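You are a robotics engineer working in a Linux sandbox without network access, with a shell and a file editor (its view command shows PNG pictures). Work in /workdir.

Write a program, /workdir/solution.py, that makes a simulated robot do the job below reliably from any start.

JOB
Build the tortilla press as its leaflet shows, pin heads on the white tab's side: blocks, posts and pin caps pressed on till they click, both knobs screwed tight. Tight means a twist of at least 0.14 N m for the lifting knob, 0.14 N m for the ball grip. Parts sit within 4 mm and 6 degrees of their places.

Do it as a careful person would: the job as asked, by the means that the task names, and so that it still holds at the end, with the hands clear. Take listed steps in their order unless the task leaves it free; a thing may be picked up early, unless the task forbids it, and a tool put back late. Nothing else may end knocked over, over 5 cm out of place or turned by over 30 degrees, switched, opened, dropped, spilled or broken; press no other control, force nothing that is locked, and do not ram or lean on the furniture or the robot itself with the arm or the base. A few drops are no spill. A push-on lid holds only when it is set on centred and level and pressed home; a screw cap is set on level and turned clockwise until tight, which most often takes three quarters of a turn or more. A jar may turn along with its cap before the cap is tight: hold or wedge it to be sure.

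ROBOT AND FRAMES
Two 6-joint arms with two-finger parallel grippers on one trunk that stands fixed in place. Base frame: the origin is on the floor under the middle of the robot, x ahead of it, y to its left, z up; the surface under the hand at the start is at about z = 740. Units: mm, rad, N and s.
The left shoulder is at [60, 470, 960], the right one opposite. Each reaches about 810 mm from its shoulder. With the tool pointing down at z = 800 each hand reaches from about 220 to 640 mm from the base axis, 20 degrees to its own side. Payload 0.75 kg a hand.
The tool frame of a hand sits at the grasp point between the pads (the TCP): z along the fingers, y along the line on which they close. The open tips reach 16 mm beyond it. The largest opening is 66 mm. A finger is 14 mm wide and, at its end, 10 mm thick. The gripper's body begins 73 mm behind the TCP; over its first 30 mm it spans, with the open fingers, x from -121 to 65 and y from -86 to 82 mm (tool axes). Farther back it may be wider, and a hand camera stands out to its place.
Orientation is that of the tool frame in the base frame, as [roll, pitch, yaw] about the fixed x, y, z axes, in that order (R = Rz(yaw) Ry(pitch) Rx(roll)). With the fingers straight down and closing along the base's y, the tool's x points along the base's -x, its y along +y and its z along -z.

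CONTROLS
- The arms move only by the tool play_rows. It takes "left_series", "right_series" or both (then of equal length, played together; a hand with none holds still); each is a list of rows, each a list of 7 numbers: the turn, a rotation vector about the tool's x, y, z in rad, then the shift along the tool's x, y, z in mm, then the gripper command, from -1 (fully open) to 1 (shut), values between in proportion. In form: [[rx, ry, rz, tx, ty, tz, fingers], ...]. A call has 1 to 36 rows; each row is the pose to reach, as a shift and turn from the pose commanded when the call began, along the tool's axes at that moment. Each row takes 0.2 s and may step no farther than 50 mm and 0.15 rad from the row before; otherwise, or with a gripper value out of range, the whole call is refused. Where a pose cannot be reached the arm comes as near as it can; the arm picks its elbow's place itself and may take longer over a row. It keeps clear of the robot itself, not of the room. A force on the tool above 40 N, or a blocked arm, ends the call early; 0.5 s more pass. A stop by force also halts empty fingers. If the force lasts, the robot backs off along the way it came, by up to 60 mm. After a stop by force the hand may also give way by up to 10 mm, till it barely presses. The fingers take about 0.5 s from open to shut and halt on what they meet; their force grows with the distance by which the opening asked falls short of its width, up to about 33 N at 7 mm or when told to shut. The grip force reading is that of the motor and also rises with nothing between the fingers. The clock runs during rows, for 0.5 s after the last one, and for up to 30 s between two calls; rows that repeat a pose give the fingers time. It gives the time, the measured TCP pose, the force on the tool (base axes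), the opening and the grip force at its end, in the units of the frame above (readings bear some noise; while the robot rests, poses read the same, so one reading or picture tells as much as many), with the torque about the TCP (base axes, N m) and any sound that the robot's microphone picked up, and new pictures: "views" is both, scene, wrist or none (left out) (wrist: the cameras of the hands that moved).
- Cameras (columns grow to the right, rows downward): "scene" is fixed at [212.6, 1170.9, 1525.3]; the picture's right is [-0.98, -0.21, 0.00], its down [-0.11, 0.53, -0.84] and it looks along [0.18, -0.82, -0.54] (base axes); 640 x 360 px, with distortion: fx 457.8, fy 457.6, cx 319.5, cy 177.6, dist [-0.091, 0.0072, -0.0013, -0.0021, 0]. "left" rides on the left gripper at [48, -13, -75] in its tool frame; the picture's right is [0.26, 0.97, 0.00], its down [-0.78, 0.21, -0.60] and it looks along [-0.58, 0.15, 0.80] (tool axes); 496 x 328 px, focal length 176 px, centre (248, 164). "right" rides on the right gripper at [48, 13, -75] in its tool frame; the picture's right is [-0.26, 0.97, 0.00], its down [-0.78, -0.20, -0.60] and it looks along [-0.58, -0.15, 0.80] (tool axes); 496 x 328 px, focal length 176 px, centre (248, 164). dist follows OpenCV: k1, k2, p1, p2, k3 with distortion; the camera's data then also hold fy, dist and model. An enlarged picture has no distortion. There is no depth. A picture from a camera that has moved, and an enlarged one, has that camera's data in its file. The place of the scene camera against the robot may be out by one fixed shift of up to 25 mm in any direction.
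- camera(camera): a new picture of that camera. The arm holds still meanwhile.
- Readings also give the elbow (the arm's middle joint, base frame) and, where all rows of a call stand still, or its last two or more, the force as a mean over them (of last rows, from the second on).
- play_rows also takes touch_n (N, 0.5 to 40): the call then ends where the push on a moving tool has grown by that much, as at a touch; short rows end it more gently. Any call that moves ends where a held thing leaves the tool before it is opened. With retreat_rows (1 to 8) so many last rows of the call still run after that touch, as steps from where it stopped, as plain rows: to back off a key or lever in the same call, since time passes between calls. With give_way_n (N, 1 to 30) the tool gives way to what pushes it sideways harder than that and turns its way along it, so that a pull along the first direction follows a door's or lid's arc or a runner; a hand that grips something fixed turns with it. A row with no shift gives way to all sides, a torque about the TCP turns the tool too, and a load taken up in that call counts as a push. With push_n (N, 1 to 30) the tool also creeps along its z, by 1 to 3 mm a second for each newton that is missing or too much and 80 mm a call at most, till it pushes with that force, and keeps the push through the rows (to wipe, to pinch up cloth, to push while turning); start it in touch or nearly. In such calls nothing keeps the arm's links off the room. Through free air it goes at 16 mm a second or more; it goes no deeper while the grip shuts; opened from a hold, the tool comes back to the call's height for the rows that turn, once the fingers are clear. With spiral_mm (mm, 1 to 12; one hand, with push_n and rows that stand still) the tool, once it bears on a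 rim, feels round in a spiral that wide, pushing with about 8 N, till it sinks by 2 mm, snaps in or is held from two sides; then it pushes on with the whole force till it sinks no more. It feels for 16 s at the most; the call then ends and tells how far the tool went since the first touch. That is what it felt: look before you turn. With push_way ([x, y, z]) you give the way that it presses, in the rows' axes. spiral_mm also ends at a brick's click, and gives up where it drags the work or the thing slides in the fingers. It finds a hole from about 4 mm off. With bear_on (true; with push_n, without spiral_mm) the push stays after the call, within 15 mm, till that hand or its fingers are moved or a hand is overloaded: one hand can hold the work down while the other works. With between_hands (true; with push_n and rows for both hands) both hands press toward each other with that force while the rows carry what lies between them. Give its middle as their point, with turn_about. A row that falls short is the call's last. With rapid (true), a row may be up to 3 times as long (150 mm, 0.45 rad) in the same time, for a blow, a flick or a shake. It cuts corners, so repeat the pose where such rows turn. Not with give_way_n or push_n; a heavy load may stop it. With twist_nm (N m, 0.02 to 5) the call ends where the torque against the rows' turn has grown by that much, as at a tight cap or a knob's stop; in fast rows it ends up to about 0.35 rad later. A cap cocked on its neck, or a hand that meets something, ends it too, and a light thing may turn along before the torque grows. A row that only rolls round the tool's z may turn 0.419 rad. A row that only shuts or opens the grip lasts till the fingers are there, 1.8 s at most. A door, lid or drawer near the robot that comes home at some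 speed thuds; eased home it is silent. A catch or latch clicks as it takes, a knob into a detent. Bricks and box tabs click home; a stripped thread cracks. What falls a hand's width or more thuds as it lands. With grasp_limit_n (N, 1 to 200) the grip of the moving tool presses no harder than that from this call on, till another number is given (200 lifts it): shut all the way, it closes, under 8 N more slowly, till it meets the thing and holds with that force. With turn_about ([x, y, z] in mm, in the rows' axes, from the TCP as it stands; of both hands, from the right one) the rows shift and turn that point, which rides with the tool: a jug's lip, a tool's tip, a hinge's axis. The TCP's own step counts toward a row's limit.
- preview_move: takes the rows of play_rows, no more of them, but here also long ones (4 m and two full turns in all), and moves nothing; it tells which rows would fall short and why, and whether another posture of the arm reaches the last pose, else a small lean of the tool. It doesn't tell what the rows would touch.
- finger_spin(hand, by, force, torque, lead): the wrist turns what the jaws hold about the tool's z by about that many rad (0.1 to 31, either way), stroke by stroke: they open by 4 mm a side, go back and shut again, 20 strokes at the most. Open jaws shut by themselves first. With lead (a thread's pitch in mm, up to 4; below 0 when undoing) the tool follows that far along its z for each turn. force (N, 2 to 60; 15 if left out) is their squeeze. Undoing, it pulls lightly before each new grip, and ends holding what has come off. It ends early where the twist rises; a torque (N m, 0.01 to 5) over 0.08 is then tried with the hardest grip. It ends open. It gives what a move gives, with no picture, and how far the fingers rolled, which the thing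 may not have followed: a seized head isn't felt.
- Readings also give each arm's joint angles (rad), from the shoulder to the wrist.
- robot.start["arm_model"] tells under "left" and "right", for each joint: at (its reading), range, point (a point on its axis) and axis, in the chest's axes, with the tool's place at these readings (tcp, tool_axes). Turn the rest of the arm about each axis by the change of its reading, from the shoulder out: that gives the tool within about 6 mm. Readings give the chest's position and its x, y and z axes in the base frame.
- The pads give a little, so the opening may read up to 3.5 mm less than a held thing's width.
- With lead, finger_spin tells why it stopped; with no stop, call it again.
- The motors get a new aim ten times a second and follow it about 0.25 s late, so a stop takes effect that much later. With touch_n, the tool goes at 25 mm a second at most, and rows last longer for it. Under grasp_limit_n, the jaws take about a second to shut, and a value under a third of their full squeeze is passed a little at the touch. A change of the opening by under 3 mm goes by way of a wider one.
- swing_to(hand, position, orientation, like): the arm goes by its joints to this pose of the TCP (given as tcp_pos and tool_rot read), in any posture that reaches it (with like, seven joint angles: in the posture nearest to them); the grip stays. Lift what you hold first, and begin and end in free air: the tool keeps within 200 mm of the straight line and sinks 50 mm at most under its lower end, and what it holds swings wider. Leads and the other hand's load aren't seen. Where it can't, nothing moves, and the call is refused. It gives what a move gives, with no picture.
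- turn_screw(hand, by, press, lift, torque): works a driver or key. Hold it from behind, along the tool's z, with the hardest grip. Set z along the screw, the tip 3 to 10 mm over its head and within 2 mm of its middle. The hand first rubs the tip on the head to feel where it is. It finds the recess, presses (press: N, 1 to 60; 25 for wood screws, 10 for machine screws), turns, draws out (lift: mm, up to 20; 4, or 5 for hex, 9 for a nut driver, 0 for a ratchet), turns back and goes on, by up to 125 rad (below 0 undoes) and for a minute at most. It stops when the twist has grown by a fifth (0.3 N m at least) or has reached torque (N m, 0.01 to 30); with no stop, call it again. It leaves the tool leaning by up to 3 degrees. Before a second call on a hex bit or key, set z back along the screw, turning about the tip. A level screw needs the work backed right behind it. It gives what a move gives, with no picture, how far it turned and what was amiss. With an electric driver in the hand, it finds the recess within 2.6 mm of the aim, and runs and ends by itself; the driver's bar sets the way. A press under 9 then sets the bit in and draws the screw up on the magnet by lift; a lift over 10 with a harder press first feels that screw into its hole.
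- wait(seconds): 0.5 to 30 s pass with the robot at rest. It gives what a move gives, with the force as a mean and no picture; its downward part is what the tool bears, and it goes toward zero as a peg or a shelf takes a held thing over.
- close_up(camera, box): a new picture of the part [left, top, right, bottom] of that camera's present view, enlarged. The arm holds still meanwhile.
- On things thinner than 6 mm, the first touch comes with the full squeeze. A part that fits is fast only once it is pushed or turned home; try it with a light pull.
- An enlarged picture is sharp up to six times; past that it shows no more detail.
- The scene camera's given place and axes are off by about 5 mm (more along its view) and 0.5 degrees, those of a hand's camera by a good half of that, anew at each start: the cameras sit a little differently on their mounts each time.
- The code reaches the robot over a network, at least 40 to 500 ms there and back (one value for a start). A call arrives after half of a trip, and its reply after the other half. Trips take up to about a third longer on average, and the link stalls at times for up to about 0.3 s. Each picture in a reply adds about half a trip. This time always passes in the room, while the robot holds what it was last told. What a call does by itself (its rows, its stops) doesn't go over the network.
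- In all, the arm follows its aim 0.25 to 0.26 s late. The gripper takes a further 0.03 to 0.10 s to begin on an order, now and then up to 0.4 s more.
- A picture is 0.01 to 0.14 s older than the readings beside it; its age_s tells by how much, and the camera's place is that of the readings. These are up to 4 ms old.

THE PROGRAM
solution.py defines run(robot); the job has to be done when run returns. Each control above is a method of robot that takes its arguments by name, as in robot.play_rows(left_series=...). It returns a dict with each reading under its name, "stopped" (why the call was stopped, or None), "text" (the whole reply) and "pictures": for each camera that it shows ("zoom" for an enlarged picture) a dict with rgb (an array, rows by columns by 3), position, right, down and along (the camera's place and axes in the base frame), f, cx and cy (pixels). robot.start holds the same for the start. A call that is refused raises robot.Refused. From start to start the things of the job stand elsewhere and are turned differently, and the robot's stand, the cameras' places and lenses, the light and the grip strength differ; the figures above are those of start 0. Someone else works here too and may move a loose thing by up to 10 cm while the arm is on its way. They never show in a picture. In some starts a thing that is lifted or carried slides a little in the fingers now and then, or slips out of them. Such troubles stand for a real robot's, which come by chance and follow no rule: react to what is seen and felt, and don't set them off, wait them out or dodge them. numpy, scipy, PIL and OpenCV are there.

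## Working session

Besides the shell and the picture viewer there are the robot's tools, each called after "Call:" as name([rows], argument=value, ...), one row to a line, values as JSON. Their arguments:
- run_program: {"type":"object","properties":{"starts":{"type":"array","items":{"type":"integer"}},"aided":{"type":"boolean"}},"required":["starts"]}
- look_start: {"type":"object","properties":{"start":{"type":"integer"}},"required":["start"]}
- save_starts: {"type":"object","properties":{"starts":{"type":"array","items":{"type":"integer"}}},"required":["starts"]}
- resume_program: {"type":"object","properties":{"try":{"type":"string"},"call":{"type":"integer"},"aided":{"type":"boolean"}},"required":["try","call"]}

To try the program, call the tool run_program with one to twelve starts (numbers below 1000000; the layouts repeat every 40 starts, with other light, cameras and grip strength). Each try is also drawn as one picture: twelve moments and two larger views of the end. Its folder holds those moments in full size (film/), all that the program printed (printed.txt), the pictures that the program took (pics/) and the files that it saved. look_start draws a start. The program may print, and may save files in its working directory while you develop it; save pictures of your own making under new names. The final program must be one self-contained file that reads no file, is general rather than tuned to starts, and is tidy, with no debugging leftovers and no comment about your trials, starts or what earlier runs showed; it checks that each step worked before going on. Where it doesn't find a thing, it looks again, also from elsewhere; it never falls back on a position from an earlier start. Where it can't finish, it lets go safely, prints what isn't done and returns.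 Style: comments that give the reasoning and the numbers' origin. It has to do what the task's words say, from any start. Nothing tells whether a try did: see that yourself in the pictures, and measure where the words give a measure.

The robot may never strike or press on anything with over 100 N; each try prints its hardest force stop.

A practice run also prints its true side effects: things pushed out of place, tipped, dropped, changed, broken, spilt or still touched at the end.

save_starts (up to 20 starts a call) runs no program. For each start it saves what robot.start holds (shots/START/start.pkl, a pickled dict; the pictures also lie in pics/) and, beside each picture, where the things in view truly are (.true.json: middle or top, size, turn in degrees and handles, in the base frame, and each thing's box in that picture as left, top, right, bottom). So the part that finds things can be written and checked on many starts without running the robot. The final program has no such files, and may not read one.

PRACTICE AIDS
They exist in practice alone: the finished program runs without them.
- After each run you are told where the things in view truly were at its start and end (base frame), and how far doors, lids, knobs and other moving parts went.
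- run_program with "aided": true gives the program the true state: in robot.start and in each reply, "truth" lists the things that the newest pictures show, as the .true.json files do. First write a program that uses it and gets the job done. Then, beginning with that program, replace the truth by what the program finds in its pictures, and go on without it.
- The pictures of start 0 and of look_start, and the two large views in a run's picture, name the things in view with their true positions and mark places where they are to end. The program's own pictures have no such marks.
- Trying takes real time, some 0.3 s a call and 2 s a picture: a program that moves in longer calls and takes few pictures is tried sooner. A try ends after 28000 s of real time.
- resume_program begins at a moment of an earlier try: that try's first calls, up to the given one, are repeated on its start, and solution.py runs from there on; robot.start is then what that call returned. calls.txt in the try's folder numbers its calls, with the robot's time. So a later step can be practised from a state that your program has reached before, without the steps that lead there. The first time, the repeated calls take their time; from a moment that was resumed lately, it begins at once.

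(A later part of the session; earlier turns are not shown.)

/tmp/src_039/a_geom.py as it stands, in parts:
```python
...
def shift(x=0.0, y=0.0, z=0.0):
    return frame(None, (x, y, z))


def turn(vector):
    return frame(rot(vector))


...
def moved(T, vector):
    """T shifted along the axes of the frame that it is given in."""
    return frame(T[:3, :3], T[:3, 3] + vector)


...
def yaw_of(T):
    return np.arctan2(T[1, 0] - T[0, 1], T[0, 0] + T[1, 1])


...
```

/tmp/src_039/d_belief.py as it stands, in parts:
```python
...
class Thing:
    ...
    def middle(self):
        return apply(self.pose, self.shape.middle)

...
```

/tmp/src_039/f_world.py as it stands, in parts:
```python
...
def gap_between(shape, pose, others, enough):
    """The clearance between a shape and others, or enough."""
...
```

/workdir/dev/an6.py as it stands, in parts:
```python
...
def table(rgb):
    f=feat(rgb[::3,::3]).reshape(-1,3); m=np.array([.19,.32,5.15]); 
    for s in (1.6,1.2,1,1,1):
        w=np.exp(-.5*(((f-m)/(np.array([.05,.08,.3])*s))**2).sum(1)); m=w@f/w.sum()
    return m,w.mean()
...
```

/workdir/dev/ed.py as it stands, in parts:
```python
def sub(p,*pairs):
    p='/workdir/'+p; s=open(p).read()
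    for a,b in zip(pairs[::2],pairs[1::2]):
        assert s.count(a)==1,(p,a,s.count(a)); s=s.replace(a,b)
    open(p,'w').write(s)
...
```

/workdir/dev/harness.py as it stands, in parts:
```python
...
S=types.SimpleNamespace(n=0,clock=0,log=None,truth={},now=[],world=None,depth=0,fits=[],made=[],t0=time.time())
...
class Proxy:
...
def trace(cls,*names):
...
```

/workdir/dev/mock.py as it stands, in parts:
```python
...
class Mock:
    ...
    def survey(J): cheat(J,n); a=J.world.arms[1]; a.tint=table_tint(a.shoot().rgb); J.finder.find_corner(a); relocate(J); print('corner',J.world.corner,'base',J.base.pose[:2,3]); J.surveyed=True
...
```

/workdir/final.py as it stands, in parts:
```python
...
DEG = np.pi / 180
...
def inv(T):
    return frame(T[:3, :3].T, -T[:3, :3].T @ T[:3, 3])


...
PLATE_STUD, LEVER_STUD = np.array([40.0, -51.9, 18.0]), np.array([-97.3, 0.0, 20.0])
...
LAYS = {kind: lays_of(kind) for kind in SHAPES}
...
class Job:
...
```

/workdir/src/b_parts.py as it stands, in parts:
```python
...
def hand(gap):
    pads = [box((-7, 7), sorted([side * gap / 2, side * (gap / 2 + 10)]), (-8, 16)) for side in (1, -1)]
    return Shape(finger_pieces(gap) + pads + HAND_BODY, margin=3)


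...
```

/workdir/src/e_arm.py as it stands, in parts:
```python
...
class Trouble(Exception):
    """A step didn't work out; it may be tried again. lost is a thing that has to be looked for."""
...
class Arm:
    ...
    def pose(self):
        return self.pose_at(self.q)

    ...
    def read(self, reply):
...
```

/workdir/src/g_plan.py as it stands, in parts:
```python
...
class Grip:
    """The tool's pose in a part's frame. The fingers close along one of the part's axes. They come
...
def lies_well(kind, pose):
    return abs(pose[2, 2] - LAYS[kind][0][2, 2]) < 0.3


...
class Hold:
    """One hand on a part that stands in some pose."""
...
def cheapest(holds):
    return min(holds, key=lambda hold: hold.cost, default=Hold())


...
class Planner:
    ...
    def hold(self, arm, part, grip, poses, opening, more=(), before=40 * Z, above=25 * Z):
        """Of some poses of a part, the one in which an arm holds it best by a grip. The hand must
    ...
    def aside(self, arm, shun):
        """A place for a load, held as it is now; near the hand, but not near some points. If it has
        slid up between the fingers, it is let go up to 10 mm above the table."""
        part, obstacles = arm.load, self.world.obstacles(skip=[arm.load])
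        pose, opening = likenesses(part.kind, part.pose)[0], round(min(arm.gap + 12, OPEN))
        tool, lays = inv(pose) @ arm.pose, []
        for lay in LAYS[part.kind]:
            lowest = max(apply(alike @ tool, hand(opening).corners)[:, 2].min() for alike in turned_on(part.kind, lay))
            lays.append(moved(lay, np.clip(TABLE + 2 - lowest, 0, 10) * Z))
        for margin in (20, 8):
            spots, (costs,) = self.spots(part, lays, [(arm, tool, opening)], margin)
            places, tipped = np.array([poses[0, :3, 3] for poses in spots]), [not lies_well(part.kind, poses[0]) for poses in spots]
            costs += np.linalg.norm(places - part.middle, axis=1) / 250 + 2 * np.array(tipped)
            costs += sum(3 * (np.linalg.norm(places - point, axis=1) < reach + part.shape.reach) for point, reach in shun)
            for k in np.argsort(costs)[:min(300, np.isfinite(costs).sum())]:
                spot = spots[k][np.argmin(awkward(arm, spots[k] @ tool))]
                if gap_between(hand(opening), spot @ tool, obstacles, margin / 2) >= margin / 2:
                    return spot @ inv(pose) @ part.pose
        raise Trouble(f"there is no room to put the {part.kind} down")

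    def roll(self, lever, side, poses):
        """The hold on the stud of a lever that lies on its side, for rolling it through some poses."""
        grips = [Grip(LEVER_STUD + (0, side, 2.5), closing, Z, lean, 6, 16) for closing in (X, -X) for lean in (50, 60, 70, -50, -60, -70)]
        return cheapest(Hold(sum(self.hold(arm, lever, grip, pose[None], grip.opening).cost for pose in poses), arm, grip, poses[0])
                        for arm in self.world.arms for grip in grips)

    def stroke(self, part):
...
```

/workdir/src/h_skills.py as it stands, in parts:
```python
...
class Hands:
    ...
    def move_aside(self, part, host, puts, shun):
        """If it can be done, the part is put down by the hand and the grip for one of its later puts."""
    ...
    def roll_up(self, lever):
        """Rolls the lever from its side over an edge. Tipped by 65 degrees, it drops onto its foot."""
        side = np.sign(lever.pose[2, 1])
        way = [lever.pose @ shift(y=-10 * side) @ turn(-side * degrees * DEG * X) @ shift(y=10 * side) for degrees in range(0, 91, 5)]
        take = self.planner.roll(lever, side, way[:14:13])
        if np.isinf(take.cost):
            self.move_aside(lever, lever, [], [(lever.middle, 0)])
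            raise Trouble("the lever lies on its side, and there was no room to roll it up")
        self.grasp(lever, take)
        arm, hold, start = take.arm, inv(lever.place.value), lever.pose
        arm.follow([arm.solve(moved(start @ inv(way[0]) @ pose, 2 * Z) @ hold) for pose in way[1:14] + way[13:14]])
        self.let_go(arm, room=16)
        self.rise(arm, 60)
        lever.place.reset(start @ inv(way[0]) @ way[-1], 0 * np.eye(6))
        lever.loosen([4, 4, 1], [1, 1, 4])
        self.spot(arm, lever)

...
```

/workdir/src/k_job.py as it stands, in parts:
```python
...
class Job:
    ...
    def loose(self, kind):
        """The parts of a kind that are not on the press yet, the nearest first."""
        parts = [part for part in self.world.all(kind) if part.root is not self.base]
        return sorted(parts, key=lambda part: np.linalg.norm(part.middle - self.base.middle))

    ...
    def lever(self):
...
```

```bash
cd /workdir && cat src/i_find.py src/f_world.py
```

```text
# ----------------------------------------------------------------------------------------------
# Finding things anywhere on the table
# ----------------------------------------------------------------------------------------------
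# The kit, from large to small: what is found hides its colours from the search for the next.
KIT = ["base", "plate", "disc", "rest", "lever", "post", "post", "block", "block", "ball", "knob"]
# The rest has a groove for each pin and a hollow for each cap.
ON_REST = [("long pin", (-51, -33, 18)), ("short pin", (-17, -33, 18)), ("cap", (17, -7.5, 17)), ("cap", (51, -7.5, 17))]
# Where the cameras are aimed, from the table's corner. A picture shows a band of about 250 x 600 mm.
STATIONS = [(100, 140), (320, 140), (320, 360), (320, 630), (100, 630), (135, 360)]


class Ground:
    """The colours that a camera sees, drawn as a map of the table's plane with 1 mm to a cell.
    Beyond it lie the floor and the neighbouring kit."""
    SIZE = (532, 788)

    def __init__(self, arm, pictures):
        self.eye, self.corner = arm.eye[:3, 3], arm.corner.copy()
        cells = np.stack(np.mgrid[:self.SIZE[0], :self.SIZE[1]], -1) + self.corner
        seen = apply(inv(arm.eye), np.dstack([cells, np.full(self.SIZE, TABLE)]))
        self.open, self.looks = np.zeros(self.SIZE, bool), {look: np.zeros(self.SIZE, np.float32) for look in LOOKS}
        for picture in pictures:
            pixels = picture.project(seen)
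            inside = picture.inside(pixels) & (seen[..., 2] > 0)
            self.open |= inside
            for look, image in self.looks.items():
                image[inside] = picture.sample(picture.looks(look), pixels)[inside]
        # The fingers are grown by 4 mm, since their shape is only known well near the tips.
        coarse = apply(arm.mount.value, seen[::4, ::4].reshape(-1, 3))
        hidden = Shape(finger_pieces(arm.gap), margin=4).hides(coarse, arm.mount.value[:3, 3])
        self.open &= ~np.kron(hidden.reshape(seen[::4, ::4].shape[:2]), np.ones((4, 4), bool))

    def shadows(self, shape, pose):
        """The outline of each piece on the map (as column, row) and its colour, the lowest first."""
        found = []
        for piece in shape.pieces:
            corners = apply(pose, piece.corners)
            flat = self.eye + (corners - self.eye) * (self.eye[2] - TABLE) / (self.eye[2] - corners[:, 2:])
            outline = cv2.convexHull(np.float32(flat[:, :2] - self.corner))[:, 0, ::-1]
            found.append((corners[:, 2].max(), outline, piece.radius, piece.colour or "steel"))
        return [entry[1:] for entry in sorted(found, key=lambda entry: entry[0])]

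    def evidence(self, look, things):
        """From -1 to 1: how far each cell speaks for a new piece of that look. A part may have
        fallen onto the press, so that only takes away its own colours."""
        taken = np.uint8(~self.open)
        for thing in things:
            for outline, _, colour in self.shadows(thing.shape, thing.pose):
                if thing.root.kind != "base" or set(LOOKS[colour]) & set(LOOKS[look]) or look == "wood":
                    cv2.fillConvexPoly(taken, np.int32(outline), 1)
        return (2 * self.looks[look] - 1) * (cv2.dilate(taken, np.ones((7, 7))) == 0)

    def stands(self, cell, lay, shape, things):
        """Where a thing stands whose middle shows at a cell: on the press's plate or deck, or on the table."""
        middle, sight = apply(lay, shape.middle), np.r_[cell + self.corner, TABLE] - self.eye
        for level in (FEET + DECK + 20, FEET + DECK, 0):
            point = self.eye + sight * (middle[2] + level - self.eye[2]) / sight[2]
            under = np.array([[*point[:2], TABLE + level - 3]])
            if not level or shape.reach < 120 and any(thing.shape.distance(apply(inv(thing.pose), under)) < 0 for thing in things
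                                                      if thing.kind in ("base", "plate")):
                return point - middle

    def proposals(self, shape, lays, period, things):
        """Places where a shape covers its own colours and has others round it, the best first, each
        with the poses that suit it. The outline is tried in all turns round the thickest patches of
        its colour. The score is 1.5 at best; a part that is half hidden still gets 0.55."""
        cell = int(np.clip(shape.reach / 20, 1, 4))
        half, slack = int((1.6 * shape.reach + 8) / cell), int((0.4 * shape.reach + 10) / cell)
        main, maps = shape.pieces[0].colour or "steel", {}
        for look in {piece.colour or "steel" for piece in shape.pieces}:
            small = cv2.resize(self.evidence(look, things), None, fx=1 / cell, fy=1 / cell, interpolation=cv2.INTER_AREA)
            maps[look] = np.pad(small, half + slack)
        heat = cv2.GaussianBlur(np.maximum(maps[main], 0), (0, 0), 0.4 * shape.reach / cell)
        heat, found = np.ascontiguousarray(heat[half + slack:-half - slack, half + slack:-half - slack]), []
        for _ in range(6):
            row, column = np.unravel_index(np.argmax(heat), heat.shape)
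            if heat[row, column] < 0.04:
                break
            cv2.circle(heat, (int(column), int(row)), int(1.5 * slack), 0, -1)
            seed, size = cell * np.array([row, column]), 2 * (half + slack) + 1
            for lay in lays:
                place, tries = self.stands(seed, lay, shape, things), []
                upright = abs(lay[2, 2]) > 0.9
                for yaw in np.arange(0, period if upright else 2 * np.pi, min(10 / shape.reach, 0.3)):
                    pose = moved(turn(yaw * Z) @ lay, place)
                    score = sum(cv2.matchTemplate(maps[look][row:row + size, column:column + size], weights, cv2.TM_CCORR)
                                for look, weights in self.template(shape, pose, seed, cell, half, main).items())
                    best = np.unravel_index(np.argmax(score), score.shape)
                    scale = 1 - (apply(pose, shape.middle)[2] - TABLE) / (self.eye[2] - TABLE)
                    tries.append((score[best], moved(pose, np.r_[scale * cell * (np.array(best) - slack), 0])))
                found += [entry for entry in tries if entry[0] > 0.55]
        places = []
        for _, pose in sorted(found, key=lambda entry: -entry[0]):
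            poses = next((poses for poses in places
                          if np.linalg.norm(apply(pose, shape.middle) - apply(poses[0], shape.middle)) < shape.reach / 2), None)
            if poses is None:
                places.append([pose])
            elif all(np.linalg.norm(rotvec(inv(other) @ pose)) > (0.5 if period <= np.pi else 1.0) for other in poses):
                poses.append(pose)
        return places

    def template(self, shape, pose, seed, cell, half, main):
        """Weights by look: they add up to 1 inside the outline, and to -0.5 in a band round it."""
        labels, looks = np.zeros((2 * half + 1,) * 2, np.uint8), [None, main]
        for outline, radius, colour in self.shadows(shape, pose):
            looks += [colour] * (colour not in looks)
            outline = np.int32(16 * ((outline - seed[::-1]) / cell + half))
            cv2.fillConvexPoly(labels, outline, looks.index(colour), shift=4)
        band = (cv2.dilate(labels, np.ones((2 * (5 // cell) + 3,) * 2)) > 0) & (labels == 0)
        weights = {look: np.float32((labels == k) / np.count_nonzero(labels)) for k, look in enumerate(looks) if k}
        weights[main] -= np.float32(band / (2 * band.sum()))
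        return weights


class Finder:
    def __init__(self, world):
        self.world = world
        self.missing = [Thing(world.belief, kind, np.eye(4), np.eye(6)) for kind in KIT]
        self.riders = [Thing(world.belief, kind, shift(*place) @ ACROSS, spread_of([0.7, 0.7, 1.5], [1.5, 1, 0.1]))
                       for kind, place in ON_REST]
        for part in self.riders:
            part.holder = self.missing[KIT.index("rest")]
        self.base, self.hints = self.missing[0], {}
        # The arms that have seen their own fingers, and whether both have seen the base.
        self.ready, self.agreed = [], False

    def survey(self):
        """The base is large and its edges are straight, so it tells each camera how it is tilted.
        That comes first; then the table's edges can be measured, and the small parts placed."""
        world, (left, right) = self.world, self.world.arms
        for y in (130, 280, -20):
            if self.base in self.missing and world.overlook((390, y, TABLE), 330, [left]):
                self.get_ready(left)
                self.find_corner(left)
                self.scan(left, [self.base])
        if self.base in self.missing:
            raise Trouble("the base can't be found")
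        if right not in self.ready:
            self.find_corner(left)
            self.scan(left, self.missing)
        if not self.agreed:
            near_end = np.r_[world.corner + (110, 170), TABLE]
            self.take_bearings(right, [near_end + share * (self.base.middle - near_end) for share in (0.5, 1, 0)])
            self.agreed = True
        # A picture may end before the table does, or dark parts may hide its edge. Both put the corner
        # too far in, so the camera follows it outwards till it stays put.
        for _ in range(4):
            corner = world.corner.copy()
            if world.overlook((*corner + (90, 170), TABLE), 330, [right]):
                world.see(right, self.base)
                self.scan(right, self.missing)
                self.find_corner(right)
                world.corner[0] = min(world.corner[0], corner[0])
            if (corner - world.corner).max() < 25:
                break
        self.search()

    def take_bearings(self, arm, targets):
        """A camera's first look at the base may be 40 mm off, where the grain and the wrong row of dowels
        give it a support of up to 0.7. So the search starts from all round, and only a full fit counts."""
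        world, base = self.world, self.base
        for target in targets:
            if world.overlook(target, 330, [arm]):
                self.get_ready(arm)
                guesses = [(moved(base.pose, step), world.expect(arm, base)[2]) for step in (0 * X, *ring(25, 6)[1:])]
                _, fit = world.best_of(arm, base, base.shape, world.frame_up(arm, base), guesses)
                if fit.support > 0.76 and fit.details > 0.5 and world.see(arm, base, start=arm.eye @ fit.pose):
                    return
        raise Trouble(f"the {arm.side} camera doesn't find the base", lost=base)

    def get_ready(self, arm):
        if arm not in self.ready:
            arm.tint = table_tint(arm.shoot().rgb)
            self.world.find_fingers(arm)
            self.ready.append(arm)

    def find_corner(self, arm):
        """The table's corner is where the quarter plane begins that holds most of the table's colour
        and least of others. The parts hide much of the table, so other colours count for less."""
        picture, cells = arm.shoot(), np.stack(np.mgrid[560:120:-3, 400:-420:-3], -1)
        seen = apply(inv(arm.eye), np.dstack([cells, np.full(cells.shape[:2], TABLE)]))
        pixels = picture.project(seen)
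        votes = (picture.sample(picture.looks("table"), pixels) - 0.25) * picture.inside(pixels) * (seen[..., 2] > 0)
        votes *= picture.sample(picture.looks("black"), pixels) < 0.5
        best = np.argmax(votes.cumsum(0).cumsum(1))
        self.world.corner[:] = cells.reshape(-1, 2)[best]

    def lose(self, thing):
        """A thing is not where it was; it takes along what rides on it."""
        thing.ride_on(None)
        self.riders += [part for part in self.world.things if part.root is thing and part is not thing]
        self.world.things = [other for other in self.world.things if other.root is not thing]
        self.missing.append(thing)
        self.hints[thing], thing.strayed = thing.middle, True

    def search(self, fallen=False):
        """Looks for all that is missing: where it was last or nearly seen, then all over the table,
        then from other sides, and at last for parts that lie askew."""
        world = self.world
        for count, (heading, step) in enumerate([(0, 0), (50, 45), (-50, -45)]):
            places = [(self.hints[thing][:2], 260, heading + more)
                      for thing in self.missing if thing in self.hints for more in (0, 90)]
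            places += [(world.corner + station + (step / 2, step), 330, heading) for station in STATIONS]
            for place, distance, turned in places:
                arm = self.missing and world.overlook((*place, TABLE), distance, world.arms, turned)
                if arm:
                    self.scan(arm, self.missing, fallen or count > 0, count > 1)
        if self.missing:
            raise Trouble("can't find the " + ", ".join(thing.kind for thing in self.missing))

    def outfit(self, thing):
        """A thing's shape with all that rides on it."""
        shape = thing.shape
        for part in self.riders:
            if part.root is thing:
                shape = shape.joined(part.shape, inv(thing.pose) @ part.pose)
        return shape

    def scan(self, arm, things, fallen=False, leaning=False):
        """Looks for some things from where the hand is."""
        pictures = [arm.enlarge(np.array([left * arm.lens.width, 0]), 0.5) for left in (0, 0.25, 0.5)] if things else []
        ground, failed = None, set()
        for thing in list(things):
            if thing.kind in failed:
                continue
            # Each find tells more of where the camera is, so the map is drawn anew.
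            ground, shape = ground or Ground(arm, pictures), self.outfit(thing)
            period = 0.01 if thing.kind in ROUND else np.pi if thing.kind in UPRIGHTS else 2 * np.pi
            places = ground.proposals(shape, LAYS[thing.kind][:None if fallen else 1], period, self.world.things)
            if any(self.confirm(arm, thing, shape, poses[:6 if fallen else 3], leaning) for poses in places[:3]):
                ground = None
            else:
                failed.add(thing.kind)

    def confirm(self, arm, thing, shape, poses, leaning):
        """Takes a close look at one place, where a thing may lie in any of these poses. Colours
        hardly tell one end from the other, so its dowels, stud or tab have to. A plain box needs
        more support, since the floor's boards and the leaflet's lines give it some."""
        # Plate and lever may lie askew on the base, so the base is told by its own edges.
        riders = [part for part in self.riders if part.root is thing]
        shape, hiding = (thing.shape, riders) if thing is self.base else (shape, [])
        world, guesses, middle = self.world, [], shift(*shape.middle)

        def put(pose, shifts):
            thing.place.reset(pose, 0 * np.eye(6))
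            thing.loosen([shifts, shifts, 6 if leaning else 0.5], [10, 10, 6] if leaning else [0.3, 0.3, 5])

        for pose in poses:
            put(pose, 4)
            guesses.append((pose, world.expect(arm, thing)[2]))
        tipped = [k for k, pose in enumerate(poses) if not lies_well(thing.kind, pose)]
        k, fit = world.best_of(arm, thing, shape, arm.shoot(apply(poses[0], shape.corners), 14), guesses, hiding, tipped)
        plain, pose = thing.kind in UPRIGHTS, arm.eye @ fit.pose
        # The leaflet has pictures of the parts. It stands behind them, about 500 mm from the table's edge.
        inward = apply(pose, shape.middle)[:2] - world.corner
        if fit.support < least_support(thing) or inward.min() < 3 or inward[0] > 510:
            return False
        self.hints[thing] = apply(pose, shape.pieces[0].middle)
        if fit.support < 0.68 if plain else fit.details < 0.35 and thing.kind not in ROUND:
            return False
        # It lies flat on what it lies on; what the picture says otherwise is an error of the arm.
        step = difference(poses[k] @ middle, pose @ middle)
        level = frame(rot(step[5] * Z) @ poses[k][:3, :3], apply(poses[k], shape.middle) + step[:3] * [1, 1, 0])
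        put(level @ inv(middle), 15)
        world.things += [thing] + riders
        if not world.see(arm, thing, start=pose):
            del world.things[-1 - len(riders):]
            return False
        self.missing.remove(thing)
        self.riders = [part for part in self.riders if part not in riders]
        return True
# ----------------------------------------------------------------------------------------------
# The room: what is in the way, and what the cameras see of it
# ----------------------------------------------------------------------------------------------
FOREARM_SHAPE = Shape([box((-35, 35), (-35, 35), (-30, FOREARM))], margin=5)


def gap_between(shape, pose, others, enough):
    """The clearance between a shape and others, or enough."""
    points = apply(pose, shape.skin)
    low, high = points.min(0), points.max(0)
    for other, other_pose in others:
        middle = apply(other_pose, other.middle)
        if enough > 0 and np.linalg.norm(middle - middle.clip(low, high)) < other.reach + enough:
            enough = other.distance(apply(inv(other_pose), points), enough)
            enough = shape.distance(apply(inv(pose) @ other_pose, other.skin), enough)
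    return enough


def nearest(shape, pose, others, enough):
    """The same, with the table among the others."""
    return gap_between(shape, pose, others, min(enough, (shape.skin @ pose[2, :3]).min() + pose[2, 3] - TABLE))


def least_support(thing):
    """True fits have a support of 0.62 and more, false ones up to 0.57. A pin's long, bright shank
    shows its edges less well, but on the press only its ends are seen."""
    return 0.35 if thing.kind in PIN_LENGTH and thing.root.kind != "base" else 0.58


class World:
    def __init__(self, robot):
        self.link, self.belief, self.things = Link(robot), Belief(), []
        self.corner = np.full(2, np.inf)   # of the table, nearest and farthest right, once it has been seen
        self.arms = self.link.arms = [Arm(self.link, self.belief, self.corner, side, robot.start) for side in ("left", "right")]

    def other(self, arm):
        return self.arms[arm is self.arms[0]]

    def all(self, kind):
        return [thing for thing in self.things if thing.kind == kind]

    # Moving about
    def obstacles(self, arm=None, skip=()):
        found = [(thing.shape, thing.pose) for thing in self.things if thing not in skip and not (arm and thing is arm.load)]
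        if arm:
            other = self.other(arm)
            posture = other.true_posture(other.q)
            found += [(hand(round(other.gap)), other.pose), (FOREARM_SHAPE, frame(posture.fore, posture.elbow))]
        return found

    def tops(self, skip, margin):
        """A function that tells how high the things within a margin of points stand. Beyond the
        table's edges, and by the leaflet and the next kit, nothing can be put down."""
        image = np.full((330, 200), TABLE, np.float32)
        pieces = [apply(pose, piece.corners) for shape, pose in self.obstacles(skip=skip) for piece in shape.pieces]
        for corners in sorted(pieces, key=lambda corners: corners[:, 2].max()):
            outline = cv2.convexHull(np.round((corners[:, :2] - (100, -500)) / 4).astype(np.int32))
            cv2.fillConvexPoly(image, outline, float(corners[:, 2].max()))
        image = cv2.dilate(image, cv2.getStructuringElement(cv2.MORPH_ELLIPSE, (margin // 2 + 1,) * 2))

        def tops(points, edges=True):
            cells = np.round((points[..., :2] - (100, -500)) / 4).astype(int).clip(0, (199, 329))
            off = edges & ((points[..., :2] < self.corner + margin + 5) | (points[..., :2] > self.corner + (385, 755))).any(-1)
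            return np.where(off, np.inf, image[cells[..., 1], cells[..., 0]])

        return tops

    def distances(self, things):
        """A function that tells how far points lie from these things, seen from above; negative inside."""
        image = np.ones((660, 400), np.uint8)
        for thing in things:
            outline = cv2.convexHull(np.round((apply(thing.pose, thing.shape.corners)[:, :2] - (100, -500)) / 2).astype(np.int32))
            cv2.fillConvexPoly(image, outline, 0)
        image = 2 * (cv2.distanceTransform(image, cv2.DIST_L2, 5) - cv2.distanceTransform(1 - image, cv2.DIST_L2, 5)).clip(-99, 99)

        def distances(points):
            cells = np.round((points[..., :2] - (100, -500)) / 2).astype(int).clip(0, (399, 659))
            return image[cells[..., 1], cells[..., 0]]

        return distances

    def clearance(self, arm, tools, enough, skip=()):
        """How near the hand and its load come to anything in these poses, or enough."""
        if not arm.has_room(np.array(tools), 10).all():
            return 0.0
        obstacles = self.obstacles(arm, skip)
        for tool in tools:
            enough = nearest(hand(round(max(arm.gap, arm.opening))), tool, obstacles, enough)
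            if arm.load:
                enough = nearest(arm.load.shape, tool @ arm.load.place.value, obstacles, enough)
        return enough

    def travel(self, arm, goal):
        """Up, across by the joints, and down; no higher than is needed to pass 20 mm clear of
        everything, so that a part that slips has no long fall."""
        start = arm.pose
        lowest = min(start[2, 3], goal[2, 3])
        for height in np.arange(lowest, max(lowest + 1, TABLE + 300), 20):
            first, last = arm.raised(start, height), arm.raised(goal, height)
            a, b = arm.solve(first), arm.solve(last)
            coarse = [arm.pose_at(q) for q in np.linspace(a, b, 9)]
            steps = np.array([difference(*pair) for pair in zip(coarse, coarse[1:])]).reshape(8, 2, 3)
            count = int(8 * (np.linalg.norm(steps, axis=2) / [44, 0.135]).max()) + 1
            if self.clearance(arm, [arm.pose_at(q) for q in np.linspace(a, b, 2 * count + 1)], 20) >= 20:
                break
        path = [arm.q] + ([] if first is start else arm.line(first, 200, ease=False))
        path += list(np.linspace(a, b, count + 1)[1:])
        path += [] if last is goal else arm.line(goal, 200, ease=False, start=last)
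        # Shorter steps at the end, so that the arm doesn't swing past the goal.
        arm.follow(path[1:-1] + [path[-2] + share * (path[-1] - path[-2]) for share in (0.6, 0.9, 1.0)])
        arm.take_stock()

    def park(self, arm):
        goal = frame(DOWN, (330, 440 * arm.sign, TABLE + 270))
        if np.linalg.norm(arm.pose[:3, 3] - goal[:3, 3]) > 50:
            self.travel(arm, goal)

    # Seeing
    def blockers(self, arm, thing):
        back = inv(arm.eye)
        others = self.obstacles(arm, [thing])
        if arm.load not in (None, thing):
            others.append((arm.load.shape, arm.load.pose))
        return [(fingers(round(arm.gap)), inv(arm.mount.value))] + [(shape, back @ pose) for shape, pose in others]

    def expect(self, arm, thing):
        """Where a thing should show in the camera's frame, the rates, and how sure that is. Its edges
        show within 0.15 mm of where they are, or 0.5 mm on steel, and its distance within 0.6 %."""
        guess, rates = relative(arm.known_eye(), thing.known())
        blur, sight = 0.5 if thing.kind in PIN_LENGTH else 0.15, np.r_[inv(guess)[:3, 3] - thing.shape.middle, 0, 0, 0]
        own = spread_of(blur / 2, blur / thing.shape.reach / DEG) + 0.006 ** 2 * np.outer(sight, sight)
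        return guess, rates, self.belief.spread(rates) + own

    def frame_up(self, arm, thing, start=None):
        """A picture of what can be seen of a thing."""
        guess, _, spread = self.expect(arm, thing)
        if start is not None:
            guess, spread = inv(arm.eye) @ start, spread_of(1, 1)
        outline = Outline(arm.lens, thing.shape, guess, self.blockers(arm, thing), spacing=2)
        points = apply(arm.eye @ guess, outline.points if len(outline.points) > 3 else thing.shape.corners)
        return arm.shoot(points, 4 + 2.5 * np.sqrt(np.trace(spread[:3, :3]) / 2))

    def see(self, arm, thing, start=None):
        """Finds a thing near where it is expected, or near a start, and learns from it."""
        picture = self.frame_up(arm, thing, start)
        guess, rates, spread = self.expect(arm, thing)
        fitting = functools.partial(Fit, [picture], thing.shape, guess, spread, self.blockers(arm, thing))
        # Stronger edges nearby can draw a wide search off, most of all from the dark plate on the dark
        # base. So narrow searches are made too.
        starts = [guess]
        if thing.kind in HINGED and isinstance(thing.holder, Thing):
            starts = [guess @ swung(thing.kind, degrees) for degrees in np.arange(-4.5, 5, 1.5)]
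        elif thing.kind == "ball" and thing is arm.load and arm.fitting:
            # Only its neck shows how it has rolled between the pads.
            starts += [guess @ shift(z=BALL) @ turn(tilt) @ shift(z=-BALL) for tilt in (*ring(9 * DEG, 6), *ring(18 * DEG, 9))]
        fits = [fitting(start if start is None else inv(arm.eye) @ start)] + [fitting(pose, near=True) for pose in starts]
        fit = max(fits, key=lambda fit: fit.merit)
        found = fit.support >= least_support(thing) and fit.surprise < 5.5
        if found:
            self.belief.settle(rates, spread, own_difference(guess, fit.pose), fit.spread)
        return found

    def best_of(self, arm, thing, shape, picture, guesses, riders=(), unlikely=()):
        """Of several (pose in the room, spread) guesses for a thing, the one that fits best: its
        index and its fit. A few edges fit anywhere, so they count for less. Riders only hide it.
        A guess whose index is among the unlikely has to fit clearly better than the others."""
        back, blockers = inv(arm.eye), self.blockers(arm, thing)
        fits = [Fit([picture], shape, back @ pose, spread,
                    blockers + [(part.shape, back @ pose @ inv(thing.pose) @ part.pose) for part in riders])
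                for pose, spread in guesses]
        for fit in fits:
            fit.support *= min(fit.count / 40, 1) * (fit.surprise < 5.5)
        return max(enumerate(fits), key=lambda entry: entry[1].merit * (0.88 if entry[0] in unlikely else 1))

    def reverses(self, arm, thing):
        """But for its holes, a block or post looks the same end for end. If they show that it lies the
        other way round than was thought, this takes note and says so."""
        flip = shift(*2 * thing.shape.middle) @ turn(np.pi * X)
        guesses = [(pose, spread_of(0.5, 1)) for pose in (thing.pose, thing.pose @ flip)]
        flipped, _ = self.best_of(arm, thing, thing.shape, self.frame_up(arm, thing), guesses, unlikely=[1])
        if flipped:
            thing.place.follow(thing.place.value @ flip, carry(flip) @ thing.place.rates)
        return flipped

    def in_sight(self, arm, thing):
        """How many mm of a thing's edges the camera should see."""
        outline = Outline(arm.lens, thing.shape, self.expect(arm, thing)[0], self.blockers(arm, thing), most=2000)
        return np.sum(4 / outline.scale)

    def find_fingers(self, arm):
        """The fingertips in the picture tell how the camera sits on the hand."""
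        shape = fingers(round(arm.gap))
        picture = arm.shoot(apply(arm.pose, [(0, side * (arm.gap / 2 + 8), 8) for side in (1, -1)]), 12)
        guess, rates = relative(arm.known_eye(), arm.known())
        spread = self.belief.spread(rates) + spread_of(0.3, 0.1)
        fit = Fit([picture], shape, guess, spread)
        if fit.support > 0.6:
            self.belief.settle(rates, spread, own_difference(guess, fit.pose), fit.spread)
        return fit.support > 0.6

    def overlook(self, target, distance, arms, heading=0.0):
        """Brings a camera to where it has a point in the open band above the fingers, and gives its
        arm. If it can, it looks from the robot's side, or from so many degrees round from there."""
        views = []
        for arm, yaw, lean in itertools.product(arms, range(-180, 180, 20), (0, 10, 20, 32, 44, -12, -24)):
            R = rot((heading + yaw) * DEG * Z) @ DOWN @ rot(-lean * DEG * Y)
            sight = np.array([-np.sin(13 * DEG), 0, np.cos(13 * DEG)])
            tool = frame(R, target - R @ (arm.mount.value[:3, 3] + distance * sight))
            views.append((arm.effort(tool) + abs(yaw) / 60 + (lean / 30) ** 2, arm, tool))
        for cost, arm, tool in sorted(views, key=lambda view: view[0]):
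            if np.isfinite(cost) and nearest(hand(OPEN), tool, self.obstacles(), 25) >= 25:
                self.park(self.other(arm))
                arm.opening = OPEN
                self.travel(arm, tool)
                return arm
        return None
```

```bash
cd /workdir && cp -r src /tmp/src_040 && python3 - <<'EOF'
import sys; sys.path.insert(0,'dev')
from ed import *
sub('src/g_plan.py',
'''                if gap_between(hand(opening), spot @ tool, obstacles, margin / 2) >= margin / 2:
                    return spot @ inv(pose) @ part.pose
''','''                stuck = part.kind == "lever" and not lies_well("lever", spot) and self.roll(part, spot)[0].cost > 4
                if not stuck and gap_between(hand(opening), spot @ tool, obstacles, margin / 2) >= margin / 2:
                    return spot @ inv(pose) @ part.pose
''',
'''    def roll(self, lever, side, poses):
        """The hold on the stud of a lever that lies on its side, for rolling it through some poses."""
        grips = [Grip(LEVER_STUD + (0, side, 2.5), closing, Z, lean, 6, 16) for closing in (X, -X) for lean in (50, 60, 70, -50, -60, -70)]
        return cheapest(Hold(sum(self.hold(arm, lever, grip, pose[None], grip.opening).cost for pose in poses), arm, grip, poses[0])
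                        for arm in self.world.arms for grip in grips)
''','''    def roll(self, lever, pose):
        """For a lever that lies on its side: the hold on its stud, and its poses, 5 degrees apart, as it
        rolls over an edge onto its foot. The hand goes along for 65 degrees; then it drops by itself."""
        side = np.sign(pose[2, 1])
        way = [pose @ shift(y=-10 * side) @ turn(-side * degrees * DEG * X) @ shift(y=10 * side) for degrees in range(0, 91, 5)]
        grips = [Grip(LEVER_STUD + (0, side, 2.5), closing, Z, lean, 6, 16) for closing in (X, -X) for lean in (50, 60, 70, -50, -60, -70)]
        return cheapest(Hold(sum(self.hold(arm, lever, grip, end[None], grip.opening).cost for end in way[:14:13]), arm, grip, pose)
                        for arm in self.world.arms for grip in grips), way
''',
'''A place for a load, held as it is now; near the hand, but not near some points. If it has
        slid up between the fingers, it is let go up to 10 mm above the table."""''',
'''A place for a load, held as it is now; near the hand, but not near some points. If it has
        slid up between the fingers, it is let go up to 10 mm above the table. A lever on its side
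        has to go where it can be rolled up."""''')
sub('src/h_skills.py',
'''        """Rolls the lever from its side over an edge. Tipped by 65 degrees, it drops onto its foot."""
        side = np.sign(lever.pose[2, 1])
        way = [lever.pose @ shift(y=-10 * side) @ turn(-side * degrees * DEG * X) @ shift(y=10 * side) for degrees in range(0, 91, 5)]
        take = self.planner.roll(lever, side, way[:14:13])
        if np.isinf(take.cost):
            self.move_aside(lever, lever, [], [(lever.middle, 0)])
            raise Trouble("the lever lies on its side, and there was no room to roll it up")
''','''        """Rolls a lever that has fallen on its side back onto its foot."""
        if np.isinf(self.planner.roll(lever, lever.pose)[0].cost):
            self.move_aside(lever, lever, [], [])
        take, way = self.planner.roll(lever, lever.pose)
        if np.isinf(take.cost):
            raise Trouble("there is no room to roll the lever up")
''')
EOF
cat > dev/rolltest.py <<'EOF'
"""fallen lever in the mock"""
import sys; sys.path.insert(0,'/workdir/dev')
src=open('/workdir/dev/mock.py').read().split("    os.makedirs('/tmp/mock'")[0]
exec(src)
trace(Hands,'roll_up')
for name in sys.argv[1:]:
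    n=int(name.split('r')[0])
    for side in (1,2):
        S.truth={}; S.world=None; S.n=0; S.log=open(f'/tmp/mock/roll{name}_{side}.txt','w',buffering=1); t=time.time()
        J=Job(Proxy(Mock(n))); J.survey(); lever=J.loose('lever')[0]
        lever.place.value=moved(turn(yaw_of(lever.pose)*Z)@LAYS['lever'][side],lever.middle*[1,1,0])
        first=J.planner.roll(lever,lever.pose)[0].cost
        try: J.hands.roll_up(lever); r='ok'
        except Trouble as e: r=str(e)
        print(name,side,'first',round(first,1),r,lever.pose[2,2].round(1),lever.middle.round(),'cpu',round(time.time()-t),flush=True)
EOF
python3 dev/build.py dev; timeout 500 python3 dev/rolltest.py 0 3 7 12 16 21 2>&1 | grep -v corner | tail -30
```

```text
0 1 first inf ok 1.0 [555. 189. 756.] cpu 3
0 2 first inf ok 1.0 [534. 166. 756.] cpu 2
3 1 first inf ok 1.0 [558. 173. 756.] cpu 1
3 2 first inf ok 1.0 [537. 175. 756.] cpu 1
7 1 first inf ok 1.0 [465. 239. 756.] cpu 4
7 2 first inf ok 1.0 [515. 207. 756.] cpu 3
12 1 first 2.9 ok 1.0 [519.  99. 756.] cpu 0
12 2 first 1.1 ok 1.0 [469.  85. 756.] cpu 0
16 1 first inf ok 1.0 [564. 241. 756.] cpu 1
16 2 first inf ok 1.0 [514. 250. 756.] cpu 2
21 1 first inf ok 1.0 [562. 221. 756.] cpu 2
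21 2 first inf ok 1.0 [512. 205. 756.] cpu 1
```

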